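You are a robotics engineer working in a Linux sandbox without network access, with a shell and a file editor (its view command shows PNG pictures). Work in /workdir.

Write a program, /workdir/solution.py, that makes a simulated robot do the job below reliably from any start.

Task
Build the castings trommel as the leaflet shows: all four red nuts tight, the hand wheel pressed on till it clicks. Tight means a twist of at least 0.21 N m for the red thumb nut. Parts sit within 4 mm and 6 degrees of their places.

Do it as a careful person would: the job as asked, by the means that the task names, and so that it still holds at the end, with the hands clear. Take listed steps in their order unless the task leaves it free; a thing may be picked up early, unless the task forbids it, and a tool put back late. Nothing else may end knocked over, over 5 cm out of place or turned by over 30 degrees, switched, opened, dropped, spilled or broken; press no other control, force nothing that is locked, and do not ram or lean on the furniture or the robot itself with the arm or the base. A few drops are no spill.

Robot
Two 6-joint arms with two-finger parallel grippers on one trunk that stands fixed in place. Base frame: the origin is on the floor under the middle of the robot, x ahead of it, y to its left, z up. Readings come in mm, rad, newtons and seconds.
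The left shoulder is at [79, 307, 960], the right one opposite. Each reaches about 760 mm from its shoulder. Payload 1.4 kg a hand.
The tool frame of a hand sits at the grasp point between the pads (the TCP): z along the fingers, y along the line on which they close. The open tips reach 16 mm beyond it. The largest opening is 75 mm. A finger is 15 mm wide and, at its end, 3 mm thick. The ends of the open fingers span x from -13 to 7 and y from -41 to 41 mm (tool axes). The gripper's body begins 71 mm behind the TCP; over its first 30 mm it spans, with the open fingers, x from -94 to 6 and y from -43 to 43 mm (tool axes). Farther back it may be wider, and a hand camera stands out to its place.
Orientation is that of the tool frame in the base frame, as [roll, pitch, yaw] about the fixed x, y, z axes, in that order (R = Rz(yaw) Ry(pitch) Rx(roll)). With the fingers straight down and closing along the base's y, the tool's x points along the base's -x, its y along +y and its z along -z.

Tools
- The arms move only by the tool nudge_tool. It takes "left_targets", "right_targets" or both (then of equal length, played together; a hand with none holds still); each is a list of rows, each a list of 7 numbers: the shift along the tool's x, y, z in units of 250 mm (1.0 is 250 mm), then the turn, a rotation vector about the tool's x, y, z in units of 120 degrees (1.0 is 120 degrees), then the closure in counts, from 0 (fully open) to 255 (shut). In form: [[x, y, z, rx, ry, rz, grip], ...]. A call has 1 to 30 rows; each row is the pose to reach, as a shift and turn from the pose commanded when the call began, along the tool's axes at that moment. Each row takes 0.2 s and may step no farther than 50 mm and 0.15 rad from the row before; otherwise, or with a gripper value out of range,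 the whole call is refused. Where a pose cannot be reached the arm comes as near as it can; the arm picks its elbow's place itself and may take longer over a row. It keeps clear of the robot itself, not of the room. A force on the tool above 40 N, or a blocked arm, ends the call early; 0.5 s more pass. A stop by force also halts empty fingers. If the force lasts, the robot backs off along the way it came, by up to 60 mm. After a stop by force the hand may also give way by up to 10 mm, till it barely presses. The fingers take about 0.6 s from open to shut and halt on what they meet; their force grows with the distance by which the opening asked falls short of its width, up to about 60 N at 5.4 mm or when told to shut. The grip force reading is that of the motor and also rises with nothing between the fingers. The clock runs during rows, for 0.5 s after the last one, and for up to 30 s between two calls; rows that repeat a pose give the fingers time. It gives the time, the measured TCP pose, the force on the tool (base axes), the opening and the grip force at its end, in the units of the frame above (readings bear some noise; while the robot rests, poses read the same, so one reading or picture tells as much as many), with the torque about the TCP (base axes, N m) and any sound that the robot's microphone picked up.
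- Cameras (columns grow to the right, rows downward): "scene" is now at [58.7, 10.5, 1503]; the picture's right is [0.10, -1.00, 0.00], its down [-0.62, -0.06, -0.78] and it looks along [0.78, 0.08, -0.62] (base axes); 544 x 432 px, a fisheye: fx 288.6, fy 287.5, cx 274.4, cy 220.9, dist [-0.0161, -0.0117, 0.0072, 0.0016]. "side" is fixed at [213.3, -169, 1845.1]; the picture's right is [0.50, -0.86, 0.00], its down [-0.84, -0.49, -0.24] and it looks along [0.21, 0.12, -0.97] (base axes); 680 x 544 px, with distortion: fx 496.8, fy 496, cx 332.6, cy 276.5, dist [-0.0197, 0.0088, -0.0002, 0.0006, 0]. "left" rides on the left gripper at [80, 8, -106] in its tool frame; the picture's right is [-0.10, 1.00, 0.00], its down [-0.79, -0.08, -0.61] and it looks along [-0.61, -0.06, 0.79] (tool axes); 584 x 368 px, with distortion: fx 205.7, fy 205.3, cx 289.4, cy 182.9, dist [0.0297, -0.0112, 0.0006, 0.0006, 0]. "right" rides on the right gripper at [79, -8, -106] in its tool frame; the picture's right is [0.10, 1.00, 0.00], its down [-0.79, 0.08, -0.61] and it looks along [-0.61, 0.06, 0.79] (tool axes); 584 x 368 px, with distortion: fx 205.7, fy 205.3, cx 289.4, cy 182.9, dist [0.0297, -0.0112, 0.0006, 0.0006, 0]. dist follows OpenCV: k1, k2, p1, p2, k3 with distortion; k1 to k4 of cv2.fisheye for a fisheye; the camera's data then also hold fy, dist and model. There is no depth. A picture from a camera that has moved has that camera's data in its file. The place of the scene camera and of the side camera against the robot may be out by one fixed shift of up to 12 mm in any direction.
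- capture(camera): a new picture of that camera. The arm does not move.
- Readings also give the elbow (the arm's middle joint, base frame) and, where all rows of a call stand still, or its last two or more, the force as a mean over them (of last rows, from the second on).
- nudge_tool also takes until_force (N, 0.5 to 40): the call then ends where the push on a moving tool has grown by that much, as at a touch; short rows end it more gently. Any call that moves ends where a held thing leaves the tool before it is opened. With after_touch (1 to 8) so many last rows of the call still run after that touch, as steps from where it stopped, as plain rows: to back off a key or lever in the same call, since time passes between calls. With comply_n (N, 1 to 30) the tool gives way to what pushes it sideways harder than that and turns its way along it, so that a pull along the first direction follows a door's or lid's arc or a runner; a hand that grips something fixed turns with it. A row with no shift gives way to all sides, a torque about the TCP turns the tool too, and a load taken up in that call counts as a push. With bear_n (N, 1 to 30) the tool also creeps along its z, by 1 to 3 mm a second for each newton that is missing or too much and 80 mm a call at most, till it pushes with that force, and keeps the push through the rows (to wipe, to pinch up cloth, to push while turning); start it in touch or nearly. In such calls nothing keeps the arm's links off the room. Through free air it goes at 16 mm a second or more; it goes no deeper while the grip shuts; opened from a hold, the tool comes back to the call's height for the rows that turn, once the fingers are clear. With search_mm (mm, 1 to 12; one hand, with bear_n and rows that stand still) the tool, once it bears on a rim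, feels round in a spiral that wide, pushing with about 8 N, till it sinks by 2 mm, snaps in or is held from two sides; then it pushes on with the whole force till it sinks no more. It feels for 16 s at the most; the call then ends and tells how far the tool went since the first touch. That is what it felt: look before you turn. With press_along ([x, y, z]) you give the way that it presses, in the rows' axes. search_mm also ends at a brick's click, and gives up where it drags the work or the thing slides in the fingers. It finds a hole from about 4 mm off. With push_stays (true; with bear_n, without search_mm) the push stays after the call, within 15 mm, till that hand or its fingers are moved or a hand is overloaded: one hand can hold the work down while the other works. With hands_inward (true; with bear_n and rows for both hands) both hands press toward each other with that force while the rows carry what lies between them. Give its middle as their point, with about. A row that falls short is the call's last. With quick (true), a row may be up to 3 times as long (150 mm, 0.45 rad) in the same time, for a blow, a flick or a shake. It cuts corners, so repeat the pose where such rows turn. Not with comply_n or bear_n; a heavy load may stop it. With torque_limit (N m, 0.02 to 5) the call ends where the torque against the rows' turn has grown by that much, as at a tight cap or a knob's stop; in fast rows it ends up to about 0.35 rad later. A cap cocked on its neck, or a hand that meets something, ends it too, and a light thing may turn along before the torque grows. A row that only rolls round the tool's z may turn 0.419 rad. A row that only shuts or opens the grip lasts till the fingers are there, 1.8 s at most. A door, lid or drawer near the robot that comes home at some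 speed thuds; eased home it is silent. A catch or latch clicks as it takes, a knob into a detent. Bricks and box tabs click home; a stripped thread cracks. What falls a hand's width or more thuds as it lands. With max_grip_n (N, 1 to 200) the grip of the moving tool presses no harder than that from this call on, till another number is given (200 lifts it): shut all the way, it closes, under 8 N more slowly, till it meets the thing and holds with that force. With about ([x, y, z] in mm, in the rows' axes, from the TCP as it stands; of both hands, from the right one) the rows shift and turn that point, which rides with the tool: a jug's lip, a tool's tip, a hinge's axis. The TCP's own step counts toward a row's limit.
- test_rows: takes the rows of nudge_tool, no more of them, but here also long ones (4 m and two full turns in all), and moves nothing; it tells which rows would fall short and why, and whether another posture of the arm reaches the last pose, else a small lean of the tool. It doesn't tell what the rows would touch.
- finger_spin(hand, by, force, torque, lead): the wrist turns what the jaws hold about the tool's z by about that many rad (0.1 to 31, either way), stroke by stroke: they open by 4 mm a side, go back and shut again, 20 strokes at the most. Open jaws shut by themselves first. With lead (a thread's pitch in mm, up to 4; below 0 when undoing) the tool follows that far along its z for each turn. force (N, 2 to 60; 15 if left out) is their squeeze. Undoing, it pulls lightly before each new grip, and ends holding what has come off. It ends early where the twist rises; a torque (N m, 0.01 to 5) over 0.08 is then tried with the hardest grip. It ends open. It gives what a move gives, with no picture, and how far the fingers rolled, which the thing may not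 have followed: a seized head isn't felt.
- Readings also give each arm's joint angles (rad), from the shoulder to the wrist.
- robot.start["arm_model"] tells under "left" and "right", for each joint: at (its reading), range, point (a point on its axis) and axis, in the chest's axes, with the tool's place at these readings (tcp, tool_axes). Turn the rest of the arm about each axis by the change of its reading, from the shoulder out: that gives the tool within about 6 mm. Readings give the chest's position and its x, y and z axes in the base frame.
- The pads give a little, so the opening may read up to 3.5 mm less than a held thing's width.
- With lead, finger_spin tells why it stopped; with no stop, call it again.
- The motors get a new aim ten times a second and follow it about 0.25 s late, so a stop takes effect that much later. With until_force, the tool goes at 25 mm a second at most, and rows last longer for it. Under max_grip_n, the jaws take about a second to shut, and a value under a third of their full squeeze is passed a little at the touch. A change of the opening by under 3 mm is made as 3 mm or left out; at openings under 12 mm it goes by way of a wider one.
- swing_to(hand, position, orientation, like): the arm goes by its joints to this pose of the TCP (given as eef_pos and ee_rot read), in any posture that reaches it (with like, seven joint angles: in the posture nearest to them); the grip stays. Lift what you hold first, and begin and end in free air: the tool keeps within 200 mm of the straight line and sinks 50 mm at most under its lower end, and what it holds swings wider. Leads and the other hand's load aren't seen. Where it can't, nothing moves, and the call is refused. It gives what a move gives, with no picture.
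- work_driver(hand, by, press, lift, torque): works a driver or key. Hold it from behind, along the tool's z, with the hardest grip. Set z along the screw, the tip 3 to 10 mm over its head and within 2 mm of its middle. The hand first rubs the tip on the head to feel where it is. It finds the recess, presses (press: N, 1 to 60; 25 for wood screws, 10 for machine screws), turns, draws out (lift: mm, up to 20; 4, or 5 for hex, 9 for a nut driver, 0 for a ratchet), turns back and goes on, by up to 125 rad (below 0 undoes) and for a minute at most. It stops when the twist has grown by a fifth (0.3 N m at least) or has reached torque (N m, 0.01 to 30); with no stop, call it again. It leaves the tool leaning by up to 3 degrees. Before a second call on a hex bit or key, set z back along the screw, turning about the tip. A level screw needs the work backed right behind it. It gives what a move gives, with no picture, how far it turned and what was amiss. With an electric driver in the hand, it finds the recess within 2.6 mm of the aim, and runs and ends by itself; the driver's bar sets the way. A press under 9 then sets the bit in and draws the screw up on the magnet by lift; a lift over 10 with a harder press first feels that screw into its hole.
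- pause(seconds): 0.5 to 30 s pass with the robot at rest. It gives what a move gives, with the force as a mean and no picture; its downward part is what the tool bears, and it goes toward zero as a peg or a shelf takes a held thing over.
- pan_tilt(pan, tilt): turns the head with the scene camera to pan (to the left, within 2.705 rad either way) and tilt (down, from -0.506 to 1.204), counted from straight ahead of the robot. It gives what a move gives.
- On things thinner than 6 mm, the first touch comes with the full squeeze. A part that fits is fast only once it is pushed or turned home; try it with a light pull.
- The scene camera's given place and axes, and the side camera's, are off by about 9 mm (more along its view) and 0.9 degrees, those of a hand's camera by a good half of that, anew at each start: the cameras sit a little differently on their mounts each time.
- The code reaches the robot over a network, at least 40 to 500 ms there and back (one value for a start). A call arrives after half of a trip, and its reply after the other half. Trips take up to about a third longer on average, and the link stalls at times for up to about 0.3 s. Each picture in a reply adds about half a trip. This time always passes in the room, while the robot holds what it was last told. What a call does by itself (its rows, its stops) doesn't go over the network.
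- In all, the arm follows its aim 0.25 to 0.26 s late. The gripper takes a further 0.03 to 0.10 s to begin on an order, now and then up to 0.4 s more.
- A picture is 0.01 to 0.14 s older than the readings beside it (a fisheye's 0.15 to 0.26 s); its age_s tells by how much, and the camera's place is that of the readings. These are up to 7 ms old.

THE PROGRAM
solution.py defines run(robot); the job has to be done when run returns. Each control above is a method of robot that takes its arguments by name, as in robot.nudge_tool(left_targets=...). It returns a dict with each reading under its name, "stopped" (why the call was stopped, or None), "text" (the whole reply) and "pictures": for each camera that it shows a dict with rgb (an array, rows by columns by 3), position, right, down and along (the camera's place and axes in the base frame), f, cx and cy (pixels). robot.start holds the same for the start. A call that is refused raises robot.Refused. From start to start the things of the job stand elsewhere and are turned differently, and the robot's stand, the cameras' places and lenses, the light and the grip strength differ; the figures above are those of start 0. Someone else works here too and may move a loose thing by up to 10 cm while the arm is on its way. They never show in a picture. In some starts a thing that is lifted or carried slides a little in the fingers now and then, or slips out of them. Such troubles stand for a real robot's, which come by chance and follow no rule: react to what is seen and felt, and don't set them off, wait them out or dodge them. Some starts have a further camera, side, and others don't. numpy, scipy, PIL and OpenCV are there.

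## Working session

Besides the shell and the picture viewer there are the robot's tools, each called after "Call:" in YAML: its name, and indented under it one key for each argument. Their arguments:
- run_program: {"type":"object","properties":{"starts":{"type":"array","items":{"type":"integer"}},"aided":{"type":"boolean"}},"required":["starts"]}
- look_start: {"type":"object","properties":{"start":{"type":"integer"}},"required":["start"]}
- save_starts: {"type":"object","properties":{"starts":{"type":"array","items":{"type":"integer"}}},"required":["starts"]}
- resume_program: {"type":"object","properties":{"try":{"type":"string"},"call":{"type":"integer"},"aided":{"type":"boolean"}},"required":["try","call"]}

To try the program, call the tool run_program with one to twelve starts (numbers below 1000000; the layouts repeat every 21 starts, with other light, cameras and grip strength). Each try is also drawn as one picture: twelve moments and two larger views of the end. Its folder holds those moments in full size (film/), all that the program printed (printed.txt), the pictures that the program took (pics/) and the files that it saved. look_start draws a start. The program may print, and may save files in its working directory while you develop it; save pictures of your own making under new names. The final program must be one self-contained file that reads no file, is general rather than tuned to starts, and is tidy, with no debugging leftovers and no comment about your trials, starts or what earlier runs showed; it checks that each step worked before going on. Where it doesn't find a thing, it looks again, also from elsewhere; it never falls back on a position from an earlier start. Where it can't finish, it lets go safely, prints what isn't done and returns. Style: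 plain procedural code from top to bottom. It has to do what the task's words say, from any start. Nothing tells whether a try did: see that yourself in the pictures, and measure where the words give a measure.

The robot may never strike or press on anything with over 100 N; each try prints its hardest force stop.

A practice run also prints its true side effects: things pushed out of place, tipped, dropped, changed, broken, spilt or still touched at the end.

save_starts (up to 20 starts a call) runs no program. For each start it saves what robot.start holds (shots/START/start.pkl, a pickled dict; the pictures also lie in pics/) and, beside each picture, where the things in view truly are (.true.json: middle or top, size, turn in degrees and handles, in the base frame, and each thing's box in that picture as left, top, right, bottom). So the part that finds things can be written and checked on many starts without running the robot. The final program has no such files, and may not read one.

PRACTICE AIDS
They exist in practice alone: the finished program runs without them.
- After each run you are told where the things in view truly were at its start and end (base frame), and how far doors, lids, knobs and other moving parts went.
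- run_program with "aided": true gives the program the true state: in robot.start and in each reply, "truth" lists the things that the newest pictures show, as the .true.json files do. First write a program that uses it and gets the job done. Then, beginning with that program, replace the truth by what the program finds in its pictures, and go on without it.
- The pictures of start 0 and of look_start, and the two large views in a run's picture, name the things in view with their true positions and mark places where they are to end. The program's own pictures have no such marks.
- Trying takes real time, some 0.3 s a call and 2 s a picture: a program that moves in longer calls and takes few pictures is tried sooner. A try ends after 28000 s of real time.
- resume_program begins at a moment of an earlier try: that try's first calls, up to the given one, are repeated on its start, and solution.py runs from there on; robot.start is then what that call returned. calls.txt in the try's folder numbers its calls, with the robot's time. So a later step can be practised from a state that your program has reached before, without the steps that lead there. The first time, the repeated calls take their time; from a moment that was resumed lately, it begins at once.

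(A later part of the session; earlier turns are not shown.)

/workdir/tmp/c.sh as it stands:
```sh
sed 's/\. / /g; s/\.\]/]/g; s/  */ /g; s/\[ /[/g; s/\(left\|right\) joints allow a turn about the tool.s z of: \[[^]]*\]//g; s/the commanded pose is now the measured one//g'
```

```bash
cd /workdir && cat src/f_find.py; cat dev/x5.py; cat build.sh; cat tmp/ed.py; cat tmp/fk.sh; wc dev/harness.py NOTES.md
```

```text
# ---------------------------------------------------------------- finding a thing anywhere on the table

HUES = ('grey', 'wood', 'beech', 'yellow', 'orange', 'red', 'green', 'blue')
RANDOM = np.random.default_rng(0)
GROUND = dict(T=np.eye(4), on=None)


def table_front():
    return the('table')['T'][0, 3]


def ground_under(points):
    height = np.full(np.shape(points)[:-1], TABLE)
    for thing in things_of(*LANDMARKS):
        if thing['found']:
            half, top = ((152, 92), 14) if thing['kind'] == 'bed' else ((142, 170), BOARD)
            height[(np.abs(apply(inv(thing['T']), points)[..., :2]) < half).all(-1)] = TABLE + top
    return height


def hue_of(chroma):
    misses = []
    for name in HUES:
        c = np.float32(PAINTS[name][1:])
        share = np.clip(chroma @ c / (c @ c), *((0.8, 1.3) if name in ('wood', 'beech') else (0.6, 2)))
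        misses.append(norm(chroma - share[..., None] * c))
    return np.argmin(misses, 0).astype(np.uint8)


def blot(view, mask, things):
    for thing in things:
        points = apply(thing['T'], thing['shape']['corners'])
        if apply(inv(view['T']), points)[:, 2].min() > 5:
            cv2.fillConvexPoly(mask, cv2.convexHull(pixels(view, points).clip(-3000, 3000).astype(np.int32)), 0)
    return mask


def keep_view(view):
    """Keeps the view for later searches, with the hue of each pixel and the pixels that the hand leaves free."""
    camera, tone = view['camera'], tones(view['rgb'])
    view.update(T=camera['T'], slopes={}, from_bed=inv(the('bed')['T']) @ camera['T'])
    view['free'] = blot(view, np.ones(tone.shape[:2], np.uint8), [t for t in scene_of(camera) if t.get('mask')])
    view['free'][230:] *= not camera['hand']
    spots = np.mgrid[250:600:8, -450:600:8, TABLE + 5:TABLE + 6].reshape(3, -1).T
    uv = pixels(view, spots)
    u, v = uv[in_picture(view, uv)].astype(int).T
    chroma = tone[v, u, 1:][view['free'][v, u] > 0]
    chroma, white = np.r_[chroma, chroma - PAINTS['wood'][1:]], np.array([0.08, 0.13])
    for width in (0.06, 0.04, 0.02):
        weight = np.exp(-0.5 * (norm(chroma - white) / width) ** 2)
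        white = (weight @ chroma + white) / (weight.sum() + 1)
    view['hue'] = hue_of(tone[..., 1:] - np.float32(white))
    WORLD['views'] = WORLD['views'][:1] + WORLD['views'][1:][-9:] + [view]


def clues(view):
    """Maps of where the view is unexplained, dark or rich in edges, and of the edges' directions at three blurs."""
    tone = cv2.GaussianBlur(tones(view['rgb']), (0, 0), 0.7)
    du, dv = cv2.Sobel(tone, -1, 1, 0), cv2.Sobel(tone, -1, 0, 1)
    grain = np.stack([(du * du - dv * dv).sum(-1), 2 * (du * dv).sum(-1)], -1) / ((du * du + dv * dv).sum(-1)[..., None] + 0.55 ** 2)
    lines = np.zeros_like(grain)
    for thing in things_of('table', *LANDMARKS):
        if thing['found']:
            edge = outline(view, thing, [thing], 3000)
            for uv, (a, b) in zip(edge['uv'], edge['normal']):
                ends = np.rint([uv + (4 * b, -4 * a), uv - (4 * b, -4 * a)]).astype(int).tolist()
                cv2.line(lines, *ends, (a * a - b * b, 2 * a * b), 6)
    grain *= 1 - 0.95 * np.clip((unit(grain) * lines).sum(-1, keepdims=True), 0, 1) ** 2
    free = cv2.erode(blot(view, view['free'].copy(), [t for t in known() if t['kind'] == 'leaflet']), np.ones((9, 9), np.uint8))
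    free = blot(view, free, [t for t in known() if t['kind'] not in LANDMARKS + ('table',)])
    free = cv2.erode(free, np.ones((3, 3), np.uint8), borderValue=0).astype(np.float32)
    around = cv2.GaussianBlur(tone[..., 0] * free, (0, 0), 25) / (cv2.GaussianBlur(free, (0, 0), 25) + 1e-6)
    grains = [cv2.GaussianBlur(grain * free[..., None], (0, 0), blur) for blur in (1.8, 1.2, 0.6)]
    return dict(view=view, free=free, dark=np.clip((around - tone[..., 0]) * 2, 0, 1),
                grains=[1.3 * g / (norm(g)[..., None] + 0.6) for g in grains],
                busy=np.clip(7 * cv2.GaussianBlur(norm(grain) ** 2 * free, (0, 0), 2.5 if view['fisheye'] else 4), 0, 1))


def likeness(clue, paint):
    hue, hues = hue_of(np.float32(paint[1:])), clue['view']['hue']
    like = (hues == hue).astype(np.float32)
    if paint[0] < -1:
        like = np.maximum(0.4 * like * clue['busy'], clue['dark'] * (hues <= 1))
    elif hue == 0:
        like = like * np.sqrt(clue['busy']) * (1 - clue['dark']) if paint[0] > 0 else (like + np.float32(0.8) * (hues == 1)) * clue['busy']
    return cv2.GaussianBlur(like, (0, 0), 1.2)


def pattern(shape, rest):
    """The thing as it rests on the ground about its middle, with edge and face points that mostly show from above."""
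    rng = np.random.default_rng(0)
    T = at(*-apply(rest, shape['centre'])[:2], -apply(rest, shape['points'])[:, 2].min()) @ rest
    thing, shown, spots = dict(shape=shape, T=T), np.zeros(len(shape['points'])), []
    points = apply(T, shape['points'])
    for eye in apply(rz(np.arange(6) * PI / 3 + 0.3), (500, 0, 800)):
        to_eye = apply(inv(T), eye) - shape['points']
        on = np.flatnonzero(shape['sharp'] | ((to_eye * shape['n1']).sum(1) * (to_eye * shape['n2']).sum(1) < 0))
        shown[on] += cast([thing], eye, unit(points[on] - eye))[0] > norm(points[on] - eye) - 0.8
        rays = unit(centre_of(thing) + rng.uniform(-1, 1, (300, 3)) * shape['radius'] - eye)
        depth, owner, paint = cast([thing], eye, rays)
        spots.append(np.c_[eye + depth[:, None] * rays, paint][owner == 0])
    shown *= 1 + (np.abs(points[:, :2]).max(1) > 140)
    some, spots = rng.choice(len(points), 90, replace=False, p=shown ** 2 / (shown ** 2).sum()), rng.permutation(np.concatenate(spots))[:45]
    paints, which = np.unique(spots[:, 3:], axis=0, return_inverse=True)
    return dict(T=T, foot=rng.permutation(points[points[:, 2] < 1.5])[:30], points=points[some],
                ahead=apply(T, shape['points'] + shape['along'])[some], spots=spots[:, :3], paints=paints, which=which.ravel())


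def rested(tries, foot):
    """The poses of a thing with this foot at each x, y and yaw: level, or leaning on the edge of a board."""
    T = at(*tries[:, :2].T, TABLE) @ rz(tries[:, 2])
    T[:, 2, 3] = ground_under(T[:, :3, 3])
    for board in things_of(*BOARDS):
        if board['found'] and norm(foot).max() < 140:
            middle, points = apply(inv(board['T']), T[:, :3, 3]), apply(inv(board['T']) @ T, foot)
            axis = (np.abs(middle[:, :2]) - (142, 170)).argmax(1)
            out = np.eye(3)[axis] * np.sign(middle)
            far = (points * out[:, None]).sum(-1).max(1)
            leans = (T[:, 2, 3] == TABLE) & (np.abs(points[..., :2]) < (141, 169)).all(-1).any(1)
            slope = leans * BOARD / np.maximum(far - np.where(axis, 170, 142), 20)
            T[:, :3, :3] = Rotation.from_rotvec(np.cross(Z, out @ board['T'][:3, :3].T) * slope[:, None]).as_matrix() @ T[:, :3, :3]
            T[:, 2, 3] += slope * (far - (middle * out).sum(1))
    return T


def rate(poses, form, maps, level, edges, spots):
    """How well the colours and edges in all the views bear out each pose."""
    sums = np.zeros((4, len(poses)))
    for clue, likes in maps:
        view = clue['view']
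        size = view['focal'][0] / norm(poses[:, :3, 3] - view['T'][:3, 3])
        seen = np.flatnonzero(in_picture(view, pixels(view, poses[:, :3, 3]), -10) & (view['fisheye'] | (size > 0.33)))
        for k in np.array_split(seen, len(seen) // 1000 + 1)[:len(seen)]:
            uv, weight = pixels(view, apply(poses[k], form['spots'][:spots])), np.minimum(size[k], 1)
            free = sample(clue['free'], uv)
            like = sum(sample(image, uv) * (form['which'][:spots] == n) for n, image in enumerate(likes))
            sums[:2, k] += weight * [(like * free).mean(1), free.mean(1)]
            if edges:
                uv = pixels(view, apply(poses[k], form['points'][:edges]))
                a, b = np.moveaxis(pixels(view, apply(poses[k], form['ahead'][:edges])) - uv, -1, 0)
                grain, free = sample(clue['grains'][level], uv), sample(clue['free'], uv)
                agree = (grain[..., 0] * (b * b - a * a) - grain[..., 1] * 2 * a * b) / (a * a + b * b + 1e-3)
                sums[2:, k] += weight * [(agree * free).mean(1), free.mean(1)]
    return sums[0] / (sums[1] + 0.1) * (sums[2] / (sums[3] + 0.1) + 0.1)


def candidates(kind, rest, all_clues, near, within, count=4):
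    """The likeliest poses of such a thing, within some x, y and yaw of a place, with their rates."""
    form = pattern(SHAPES[kind], rest)
    maps, size = [(clue, [likeness(clue, paint) for paint in form['paints']]) for clue in all_clues], SHAPES[kind]['radius']
    tries = near + RANDOM.uniform(-1, 1, (int(within[0] * within[1] / 12) + 300, 3)) * within
    many = min(5000 if kind in ('stand', 'hopper', 'white_pan') else 2000, 3 * len(tries))
    for number, spots, jitter in ((3 * many, 12, 1.5), (many, 24, 4 / size)):
        colour = rate(rested(tries, form['foot'][:1]), form, maps, 0, 0, spots) ** 4 * (tries[:, 0] > table_front()) + 1e-12
        tries = tries[RANDOM.choice(len(tries), number, p=colour / colour.sum())]
        tries += RANDOM.normal(size=(number, 3)) * [4, 4, jitter * within[2] / PI]
    for level, keep, width in ((0, many // 100 + 10, 1), (0, 16, 0.6), (1, 9, 0.4), (2, 6, 0.2), (2, count, 0)):
        poses = rested(tries, form['foot'])
        score, best = rate(poses, form, maps, level, *((45, 20) if width == 1 else (90, 45))), []
        for _ in range(keep):
            best.append((score.max(), score.argmax()))
            apart = wrap(tries - tries[score.argmax()], np.array([1e5, 1e5, PERIODS.get(kind, 2 * PI)]))
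            score[norm(apart * [1, 1, 0.6 * size]) < 8 + size / 8] -= 1
        tries = tries[[k for _, k in best]]
        tries = np.r_[tries, (tries + RANDOM.normal(size=(35, keep, 3)) * [4, 4, 7 / size] * (1 + size / 150) * width).reshape(-1, 3)]
    return [(score, poses[k] @ form['T']) for score, k in best]


def examine(shape, T, C, views):
    """Refines a pose in the three views that show it best. Returns the pose, its covariance and how well it fits."""
    def worth(view):
        uv = pixels(view, apply(T, shape['points'][::7]))
        return (sample(view['free'], uv[None])[0] * in_picture(view, uv)).mean() * view['focal'][0] / norm(view['T'][:3, 3] - T[:3, 3])
    scores = []
    for view in sorted(views, key=worth)[:-4:-1]:
        thing = dict(shape=shape, T=T)
        fit = match(view, [thing], known() + [thing], centre_of(thing), C + spread(1, 1, 1, 0.5, 0.5, 0.5), count=2, most=200)
        gain = C @ inv(np.eye(6) + fit['info'] @ (C + spread(1, 1, 1, 1, 1, 1)))
        T, C = twist(gain @ fit['pull'], fit['centre']) @ T, C - gain @ fit['info'] @ C
        scores.append((fit['score'], worth(view) + 1e-6))
    return T, (C + C.T) / 2, np.average([s for s, _ in scores], weights=[w for _, w in scores])


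def level_out(thing):
    """A thing that stands about upright on one level stands exactly so."""
    T, points = thing['T'], thing['shape']['points']
    foot = apply(T, points[points[:, 2] < 0.1])
    heights = ground_under(np.concatenate([foot + 4 * way for way in (X, -X, Y, -Y)]))
    if np.ptp(heights) == 0 and T[2, 2] > np.cos(6 * DEG + 2 / thing['shape']['radius']) and abs(T[2, 3] - heights[0]) < 4:
        info = np.diag([0.3, 0.3 * DEG, 0.3 * DEG] ** np.full(3, -2.0))
        learn(sway(thing, T[:3, 3])[2:5], info, info @ np.r_[heights[0] - T[2, 3], np.cross(T[:3, 2], Z)[:2]], np.zeros((3, 3)))


def overlaps(thing, T):
    others = [other for other in obstacles(thing)[:-1] if other['shape']['radius'] < 150]
    return thing['shape']['radius'] < 150 and (gaps(apply(T, skin_of(thing)), 0.0, others) < -0.5).mean() > 0.08


def find(thing, all_clues, near, within, least=0.16):
    """Searches the views for the thing, upright first and then lying. Tells whether it was found."""
    kind, shape, views = thing['kind'], thing['shape'], [clue['view'] for clue in all_clues]
    thing['found'], best = False, (least, None, None)
    thing['results'] = []
    C = spread(2.5, 2.5, 2, 4, 4, 4) if shape['radius'] < 150 else spread(4, 4, 0.1, 0.05, 0.05, 2)
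    for rest in [np.eye(4)] + OTHER_RESTS.get(kind, []) + [np.eye(4)]:
        found = candidates(kind, rest, all_clues, near, within)
        for score, T in found:
            if score > 0.65 * found[0][0] and score > 2.5 * best[0] ** 2 and best[0] < 0.3 and not overlaps(thing, T):
                T, left, fit = examine(shape, T, C, views)
                handicap = 0.04 * (best[1] is not None and best[1][2, 2] > 0.9 > rest[2, 2])
                best = max(best, (np.sqrt(score) * fit - handicap, T, left), key=lambda r: r[0])
                thing['results'].append((np.sqrt(score) * fit, score, fit))
        if best[0] > 0.21:
            break
    for view in views:
        view['slopes'] = {}
    if best[1] is not None:
        suppose(thing, best[1], best[2] + C / 4, GROUND)
        if kind not in LANDMARKS + ('leaflet', 'roller'):
            level_out(thing)
        for clue in all_clues:
            blot(clue['view'], clue['free'], [thing] * (kind not in LANDMARKS))
    return thing['found']


def find_table(view):
    """The table's front edge is the strongest step from dark to bright along the rows ahead of the robot."""
    spots = np.mgrid[140:400:2, -400:500:20, TABLE:TABLE + 1][..., 0].transpose(1, 2, 0)
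    rows = tones(sample(view['rgb'], pixels(view, spots)))[..., 0]
    suppose(the('table'), at(spots[2 + np.median(rows[4:] - rows[:-4], 1).argmax(), 0, 0], 0, TABLE), spread(25, 0.1, 0.1, 0.01, 0.01, 3), GROUND)


def fit_at(thing, T):
    """How well the kept views bear out that the thing is about here."""
    found, thing['found'] = thing['found'], False
    fit = examine(thing['shape'], T, spread(3, 3, 0.5, 0.1, 0.1, 2), WORLD['views'])[2]
    thing['found'] = found
    return fit


def tell_ends_apart():
    """The bed's outline is the same either way round. Takes it to lie the way that its ribs and rods fit."""
    bed = the('bed')
    fits = [fit_at(bed, bed['T'] @ rz(turn)) for turn in (0, PI)]
    note('ends', fits=100 * np.array(fits))
    if fits[1] > fits[0]:
        suppose(bed, bed['T'] @ rz(PI), spread(3, 3, 0.1, 0.05, 0.05, 2), bed)


def find_boards(all_clues):
    for board, side in zip(things_of(*BOARDS), (1, -1)):
        if not board['found']:
            find(board, all_clues, (table_front() + 220, the('bed')['T'][1, 3] + 320 * side, -PI / 2), (100, 180, 0.12), 0.07)
def experiment(robot): full_run(robot)
#!/bin/bash
cd /workdir; cat src/[a-z]_*.py dev/harness.py "$@" > solution.py; python3 -m py_compile solution.py && wc -l solution.py

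def sub(f,a,b,n=1):
    f=__import__('glob').glob('/workdir/src/%s_*.py'%f)[0] if len(f)==1 else f
    s=open(f).read(); assert a in s,(f,a); open(f,'w').write(s.replace(a,b) if n==0 else s.replace(a,b,n))
def cut(f,a,b,new):
    f=__import__('glob').glob('/workdir/src/%s_*.py'%f)[0] if len(f)==1 else f
    s=open(f).read(); i=s.index(a); j=s.index(b,i+1) if b else len(s); open(f,'w').write(s[:i]+new+s[j:])
sh tmp/par2.sh tmp/fake.py "$@" | sed 's/#[0-9]*//g; s/ \([lr]\)\([0-9]\)/\1\2/g; s/[a-z]*[lr][01]\.[0-9] //g; s/D([^)]*) //g; s/str[lr][0-9.]* //g' | cut -c1-260
   67   476  4074 dev/harness.py
   37  1020  6008 NOTES.md
  104  1496 10082 total
```

```bash
cd /workdir && cat dev/harness.py; ls runs 2>/dev/null | tail -15; ls; cat tmp/l.sh
```

```text
# ======== dev harness
import pickle, os, time, sys, traceback, glob
DEV = dict(n=0, f=open('log.txt', 'w', buffering=1), snaps=open('snaps.pkl', 'wb'), t=0, t0=time.time(), pending=None, truth=[], fits=[])
np.set_printoptions(precision=1, suppress=True, linewidth=200)
cv2.setNumThreads(1)
START = int(os.getcwd().split('start')[-1].split('_')[0])
def note(tag, **k):
    DEV['f'].write('%4d %5.0f %s %s\n' % (DEV['n'], DEV['t'], tag, ' '.join('%s=%s' % (a, '%.2f' % b if isinstance(b, float) else b) for a, b in k.items())))
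def _flush():
    p = DEV['pending']
    if p:
        p.update(cam=p['cam']['T'], things=[(t['kind'], t['T'], bool(t['hand'])) for t in known()], hands=[(h['T'], h['width'], h['q'], h['errors']) for h in WORLD['hands']], fits=DEV['fits'])
        pickle.dump(p, DEV['snaps']); DEV['snaps'].flush()
        note('  .pic', c=p['name'], f=' '.join('%s:%.2f(%.1f)' % f for f in DEV['fits']))
    DEV.update(pending=None, fits=[])
_call = call
def call(name, **k):
    _flush()
    r = _call(name, **k); DEV['n'] += 1; DEV['t'] = r.get('t', DEV['t'])
    if r.get('stopped') or 'out of reach' in r['text'] or any(w in r['text'] for w in ('heard', 'sound', 'click', 'thud', 'crack')) or name == 'finger_spin' or 'search_mm' in k:
        note('!! ' + name, stopped=r.get('stopped'), text=' | '.join(l for l in r['text'].split('\n') if not any(l.startswith(a) for a in ('left_', 'right_', 'chest', 't:', 'head'))))
    if name == 'capture':
        pic = r['pictures'][k['camera']]
        cam = WORLD.get('head', dict(T=None)) if k['camera'] == 'scene' else WORLD['hands'][k['camera'] == 'right']['camera']
        DEV['pending'] = dict(n=DEV['n'], name=k['camera'], cam=cam, truth=r.get('truth'), pic={a: b for a, b in pic.items() if a != 'rgb'}, png=cv2.imencode('.png', pic['rgb'], [16, 1])[1])
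    else:
        pickle.dump(dict(n=DEV['n'], call=name, k=k, r={a: b for a, b in r.items() if a not in ('pictures', 'truth')}, q=[h['q'] for h in WORLD['hands']], aim=[h.get('aim') for h in WORLD['hands']]), DEV['snaps'])
    return r
_measure = measure
def measure(view, group, *a, **k):
    f = _measure(view, group, *a, **k)
    DEV['fits'].append((group[0].get('kind', 'fing')[:5] + '+' * (len(group) > 1), f['score'], norm(f['d'][:3])))
    return f
def checkpoint(tag):
    _flush(); keep = {k: v for k, v in WORLD.items() if k not in ('robot', 'views')}
    pickle.dump(keep, open('cp_%d.pkl' % DEV['n'], 'wb')); note('== ' + tag, real='%.0f' % (time.time() - DEV['t0']), cpu='%.0f' % time.process_time())
def print(*a): note('ERROR' if a[0] == 'Trouble:' else 'SAID', e=' '.join(map(str, a[a[0] == 'Trouble:':])))
_persist = persist
def persist(action, *a, **k):
    r = _persist(action, *a, **k); checkpoint('%s %s' % (a[1]['kind'] if a else action.__name__, r)); return r
_take_stock = take_stock
def take_stock():
    _take_stock()
    note('found', r=' '.join('%s%s' % (t['kind'][:3], '%.0f' % (100 * max(r[0] for r in t['results'])) if t.get('results') else '') + '?' * (not t['found']) for t in WORLD['things']), marks=np.array([np.r_[t['T'][:2, 3], yaw_of(t['T']) / DEG] for t in things_of('table', *LANDMARKS)]).ravel())
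def begin(robot, resume=None):
    WORLD['robot'] = robot
    if robot.start.get('t', 1) > 0:
        WORLD.update(pickle.load(open(resume, 'rb')), views=[]); DEV['n'] = int(resume.split('cp_')[-1][:-4])
        for t in WORLD['things']: t['shape'] = SHAPES[t['kind']]
        return True
    wake_up(robot); persist(take_stock)
def step(i):
    action, kind, place, entry = STEPS[i]
    goal = dict(base=the('drum' if kind == 'wheel' else 'bed'), place=place, entry=entry)
    return action, min((t for t in things_of(kind) if not t['on']), key=lambda t: (not t['found'], norm(offset_of(t, goal)))), goal
def do(*ii, tries=3):
    for i in ii:
        s = step(i)
        if not persist(do_step, *s, tries=tries): raise RuntimeError('gave up')
    return s
full_run = run
def run(robot):
    try: experiment(robot)
    except Exception: note('CRASH', e=traceback.format_exc())
    _flush(); DEV['snaps'].close()
013_start7
013_start75
013_start8
014_start1050
014_start1053
014_start1054
014_start1056
014_start1057
014_start1060
014_start1061
014_start1063
014_start1065
014_start1068
014_start1069
014_start1070
__pycache__
build.sh
common.py
dev
dev.py
dims.json
kin.py
lg.sh
load.py
old
pics
pm.py
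raw.py
runs
shots
snap.py
solution.py
src
start0
tmp
# l.sh RUN START a b [width] [filter]
awk -v a=$3 -v b=$4 '$1>=a && $1<=b' /workdir/runs/$1_start$2/log.txt | grep -av "${6:-tall\|watch\|f=$}" | sh /workdir/tmp/c.sh | sed 's/text=.*heard/heard/; s/text=.*//' | cut -c1-${5:-130}
```

```bash
cd /workdir && export OMP_NUM_THREADS=1 OPENBLAS_NUM_THREADS=1; mkdir -p old/c9 && cp src/*.py old/c9/; cat tmp/ns.py; python3 tmp/ns.py 014 | cut -c1-200 | head -60
```

```text
# nut statistics: ns.py RUN
import sys,re,glob,numpy as np
for d in sorted(glob.glob('/workdir/runs/%s_start*'%sys.argv[1])):
    cur=None; out=[]
    for l in open(d+'/log.txt'):
        m=re.search(r'(\d+) +\d+ plan strokes hand=(\w)\w+ cost=(\S+) k=(\d+)',l)
        if m: cur=dict(n=m[1],h=m[2],sw=float(m[3]),k=m[4],s=[],snug=[],end=''); out.append(cur)
        m=re.search(r'stroke by=(\S+) M=(\S+) w=(\S+) miss=\[(.*)\]',l)
        if m: cur['s'].append([float(m[1]),float(m[2]),float(m[3])]+[float(x) for x in m[4].split()])
        m=re.search(r'snug w=(\S+) r=\[(.*)\]',l)
        if m: cur['snug'].append([int(x) for x in m[2].split()])
        m=re.search(r'nut height h=(\S+)',l)
        if m and cur: cur['end']+=' h%.1f'%float(m[1])
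    for c in out:
        s=np.array(c['s']).reshape(-1,9); hi=s[s[:,1]>.33,0]
        print(d[-4:],c['n'],c['h'],'%.0f/%s'%(c['sw'],c['k']),'n%d'%len(s),*(['M%.0f'%(100*np.median(s[:,1])),'miss%.0f/%.0f'%(np.median(np.hypot(s[:,3],s[:,4])),np.hypot(s[:,3],s[:,4]).max()),'z%.0f'%np.median(s[:,5]),'hi',*hi[:2]] if len(s) else []),'|',*['%d:%d'%(len(x),max(x)) for x in c['snug']],c['end'])
1050 123 r 105/20 n21 M11 miss7/9 z1 hi 6.12 | 6:96  h0.2
1050 244 r 30/25 n75 M23 miss2/4 z-2 hi 0.17 0.25 | 6:100  h0.6
1053 72 l 60/20 n37 M13 miss2/17 z-1 hi | 9:42 6:96  h0.8
1053 158 l 45/20 n4 M8 miss12/16 z18 hi 0.5 | 
1053 175 l 45/20 n34 M58 miss6/13 z-4 hi 0.25 0.38 | 
1053 220 l 45/20 n50 M12 miss2/7 z-2 hi 3.75 5.0 | 4:107  h0.7
1053 684 l 128/25 n18 M12 miss5/24 z-2 hi | 6:106  h1.1
1053 733 l 112/30 n20 M12 miss3/5 z-1 hi 6.25 | 12:122  h0.7
1054 127 l 45/20 n50 M14 miss1/2 z-1 hi | 10:88 2:103  h0.1
1054 217 r 45/20 n50 M10 miss1/4 z-2 hi | 9:126  h0.7
1054 484 l 120/30 n19 M12 miss4/19 z-0 hi | 17:102  h-0.1
1054 553 l 98/35 n23 M13 miss3/5 z-2 hi | 15:55 7:97  h-0.1
1056 157 l 45/20 n50 M13 miss2/4 z-0 hi | 6:97  h0.4
1056 241 r 45/20 n50 M10 miss1/3 z0 hi 6.12 | 7:102  h0.5
1057 179 l 45/20 n50 M15 miss7/21 z13 hi | 7:39 6:102  h0.4
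1057 271 r 45/20 n50 M10 miss2/5 z-2 hi 6.12 6.25 | 2:96  h0.3
1057 551 l 112/30 n20 M12 miss3/5 z-2 hi | 5:96  h1.6
1057 614 r 90/35 n25 M11 miss4/23 z-3 hi | 14:49 1:104  h-0.2
1060 177 l 45/20 n50 M14 miss2/5 z-2 hi 6.12 | 6:95  h0.6
1060 274 r 45/20 n50 M9 miss3/4 z-2 hi | 3:95  h0.4
1060 564 l 112/30 n20 M12 miss4/4 z-4 hi | 10:96  h1.0
1060 628 r 98/30 n23 M10 miss3/5 z-2 hi 6.23 | 5:100  h-0.2
1061 118 l 45/20 n50 M14 miss2/8 z-1 hi 6.25 | 7:114  h0.7
1061 202 r 45/20 n50 M13 miss3/8 z-1 hi 6.25 | 2:105  h0.8
1061 479 l 120/25 n19 M11 miss4/26 z2 hi | 19:101  h-0.2
1061 544 r 112/30 n20 M12 miss3/8 z-2 hi | 5:99  h-0.2
1063 159 l 135/20 n17 M12 miss3/4 z-1 hi 6.38 | 6:102  h0.7
1063 218 r 45/20 n50 M11 miss9/10 z13 hi | 7:11 7:32 7:23 7:36 7:17 7:18 7:12 7:19 7:21  h0.6
1063 354 r 45/20 n3 M74 miss8/10 z-1 hi 0.25 0.38 | 
1063 367 r 45/20 n11 M31 miss4/6 z0 hi 0.12 0.38 | 2:130  h0.4
1063 596 l 180/5 n12 M11 miss1/2 z-1 hi | 12:102  h0.8
1063 646 l 165/10 n14 M9 miss6/27 z-0 hi | 9:103  h0.5
1065 178 l 158/20 n14 M15 miss3/24 z-2 hi 6.12 | 3:107 
1068 159 l 45/20 n50 M13 miss1/5 z-1 hi 6.12 6.25 | 6:105  h0.5
1068 241 l 135/20 n17 M13 miss42/44 z-6 hi 1.5 | 20:18 20:14 20:19 20:14 20:14 20:16 20:13 20:13 20:18 
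1069 138 l 45/20 n50 M13 miss1/11 z-0 hi 6.25 | 8:118  h0.6
1069 222 r 45/20 n50 M12 miss3/4 z-4 hi 2.75 | 7:103  h0.6
1069 479 l 142/20 n16 M11 miss4/6 z-2 hi 6.33 | 4:98  h1.0
1069 525 l 120/30 n19 M13 miss5/27 z-2 hi | 6:97  h0.5
1070 125 l 45/20 n50 M14 miss2/8 z1 hi 6.25 | 10:84 4:119  h4.1
1070 230 l 45/20 n33 M42 miss5/7 z-0 hi 0.12 0.25 | 2:103  h0.4
1070 291 r 45/20 n50 M11 miss3/5 z-2 hi 6.12 6.25 | 2:102  h0.4
1070 549 l 180/5 n12 M11 miss3/4 z-2 hi | 6:96  h1.9
1070 602 l 112/30 n20 M9 miss3/9 z-1 hi | 2:95  h1.1
```

```bash
cd /workdir && grep -a "slipped out\|thud" runs/*/log.txt | sed 's/text=.*heard/heard/' | cut -c1-170
```

```text
runs/010_start117/log.txt:    raise RuntimeError('the ' + thing['kind'] + ' slipped out of the fingers')
runs/010_start117/log.txt:RuntimeError: the nut slipped out of the fingers
runs/010_start33/log.txt: 143   302 !! nudge_tool stopped=None heard: thud
runs/010_start75/log.txt:    raise RuntimeError('the ' + thing['kind'] + ' slipped out of the fingers')
runs/010_start75/log.txt:RuntimeError: the nut slipped out of the fingers
runs/013_start201/log.txt:  32    86 ERROR e=the stand slipped out of the fingers
runs/014_start1050/log.txt: 372   897 !! nudge_tool stopped=stopped in row 16 (right hand): the held thing left the tool; the commanded pose is now the measured one heard
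runs/014_start1050/log.txt: 373   898 !! nudge_tool stopped=None heard: thud
runs/014_start1050/log.txt: 373   898 ERROR e=the roller slipped out of the fingers
runs/014_start1053/log.txt: 610  1417 ERROR e=the brush slipped out of the fingers
runs/014_start1053/log.txt: 814  1922 ERROR e=the hopper slipped out of the fingers
runs/014_start1056/log.txt: 397   957 ERROR e=the black_pan slipped out of the fingers
runs/014_start1069/log.txt: 581  1502 !! nudge_tool stopped=stopped in row 13 (right hand): the held thing left the tool; the commanded pose is now the measured one heard
runs/014_start1069/log.txt: 582  1503 ERROR e=the drum slipped out of the fingers
```

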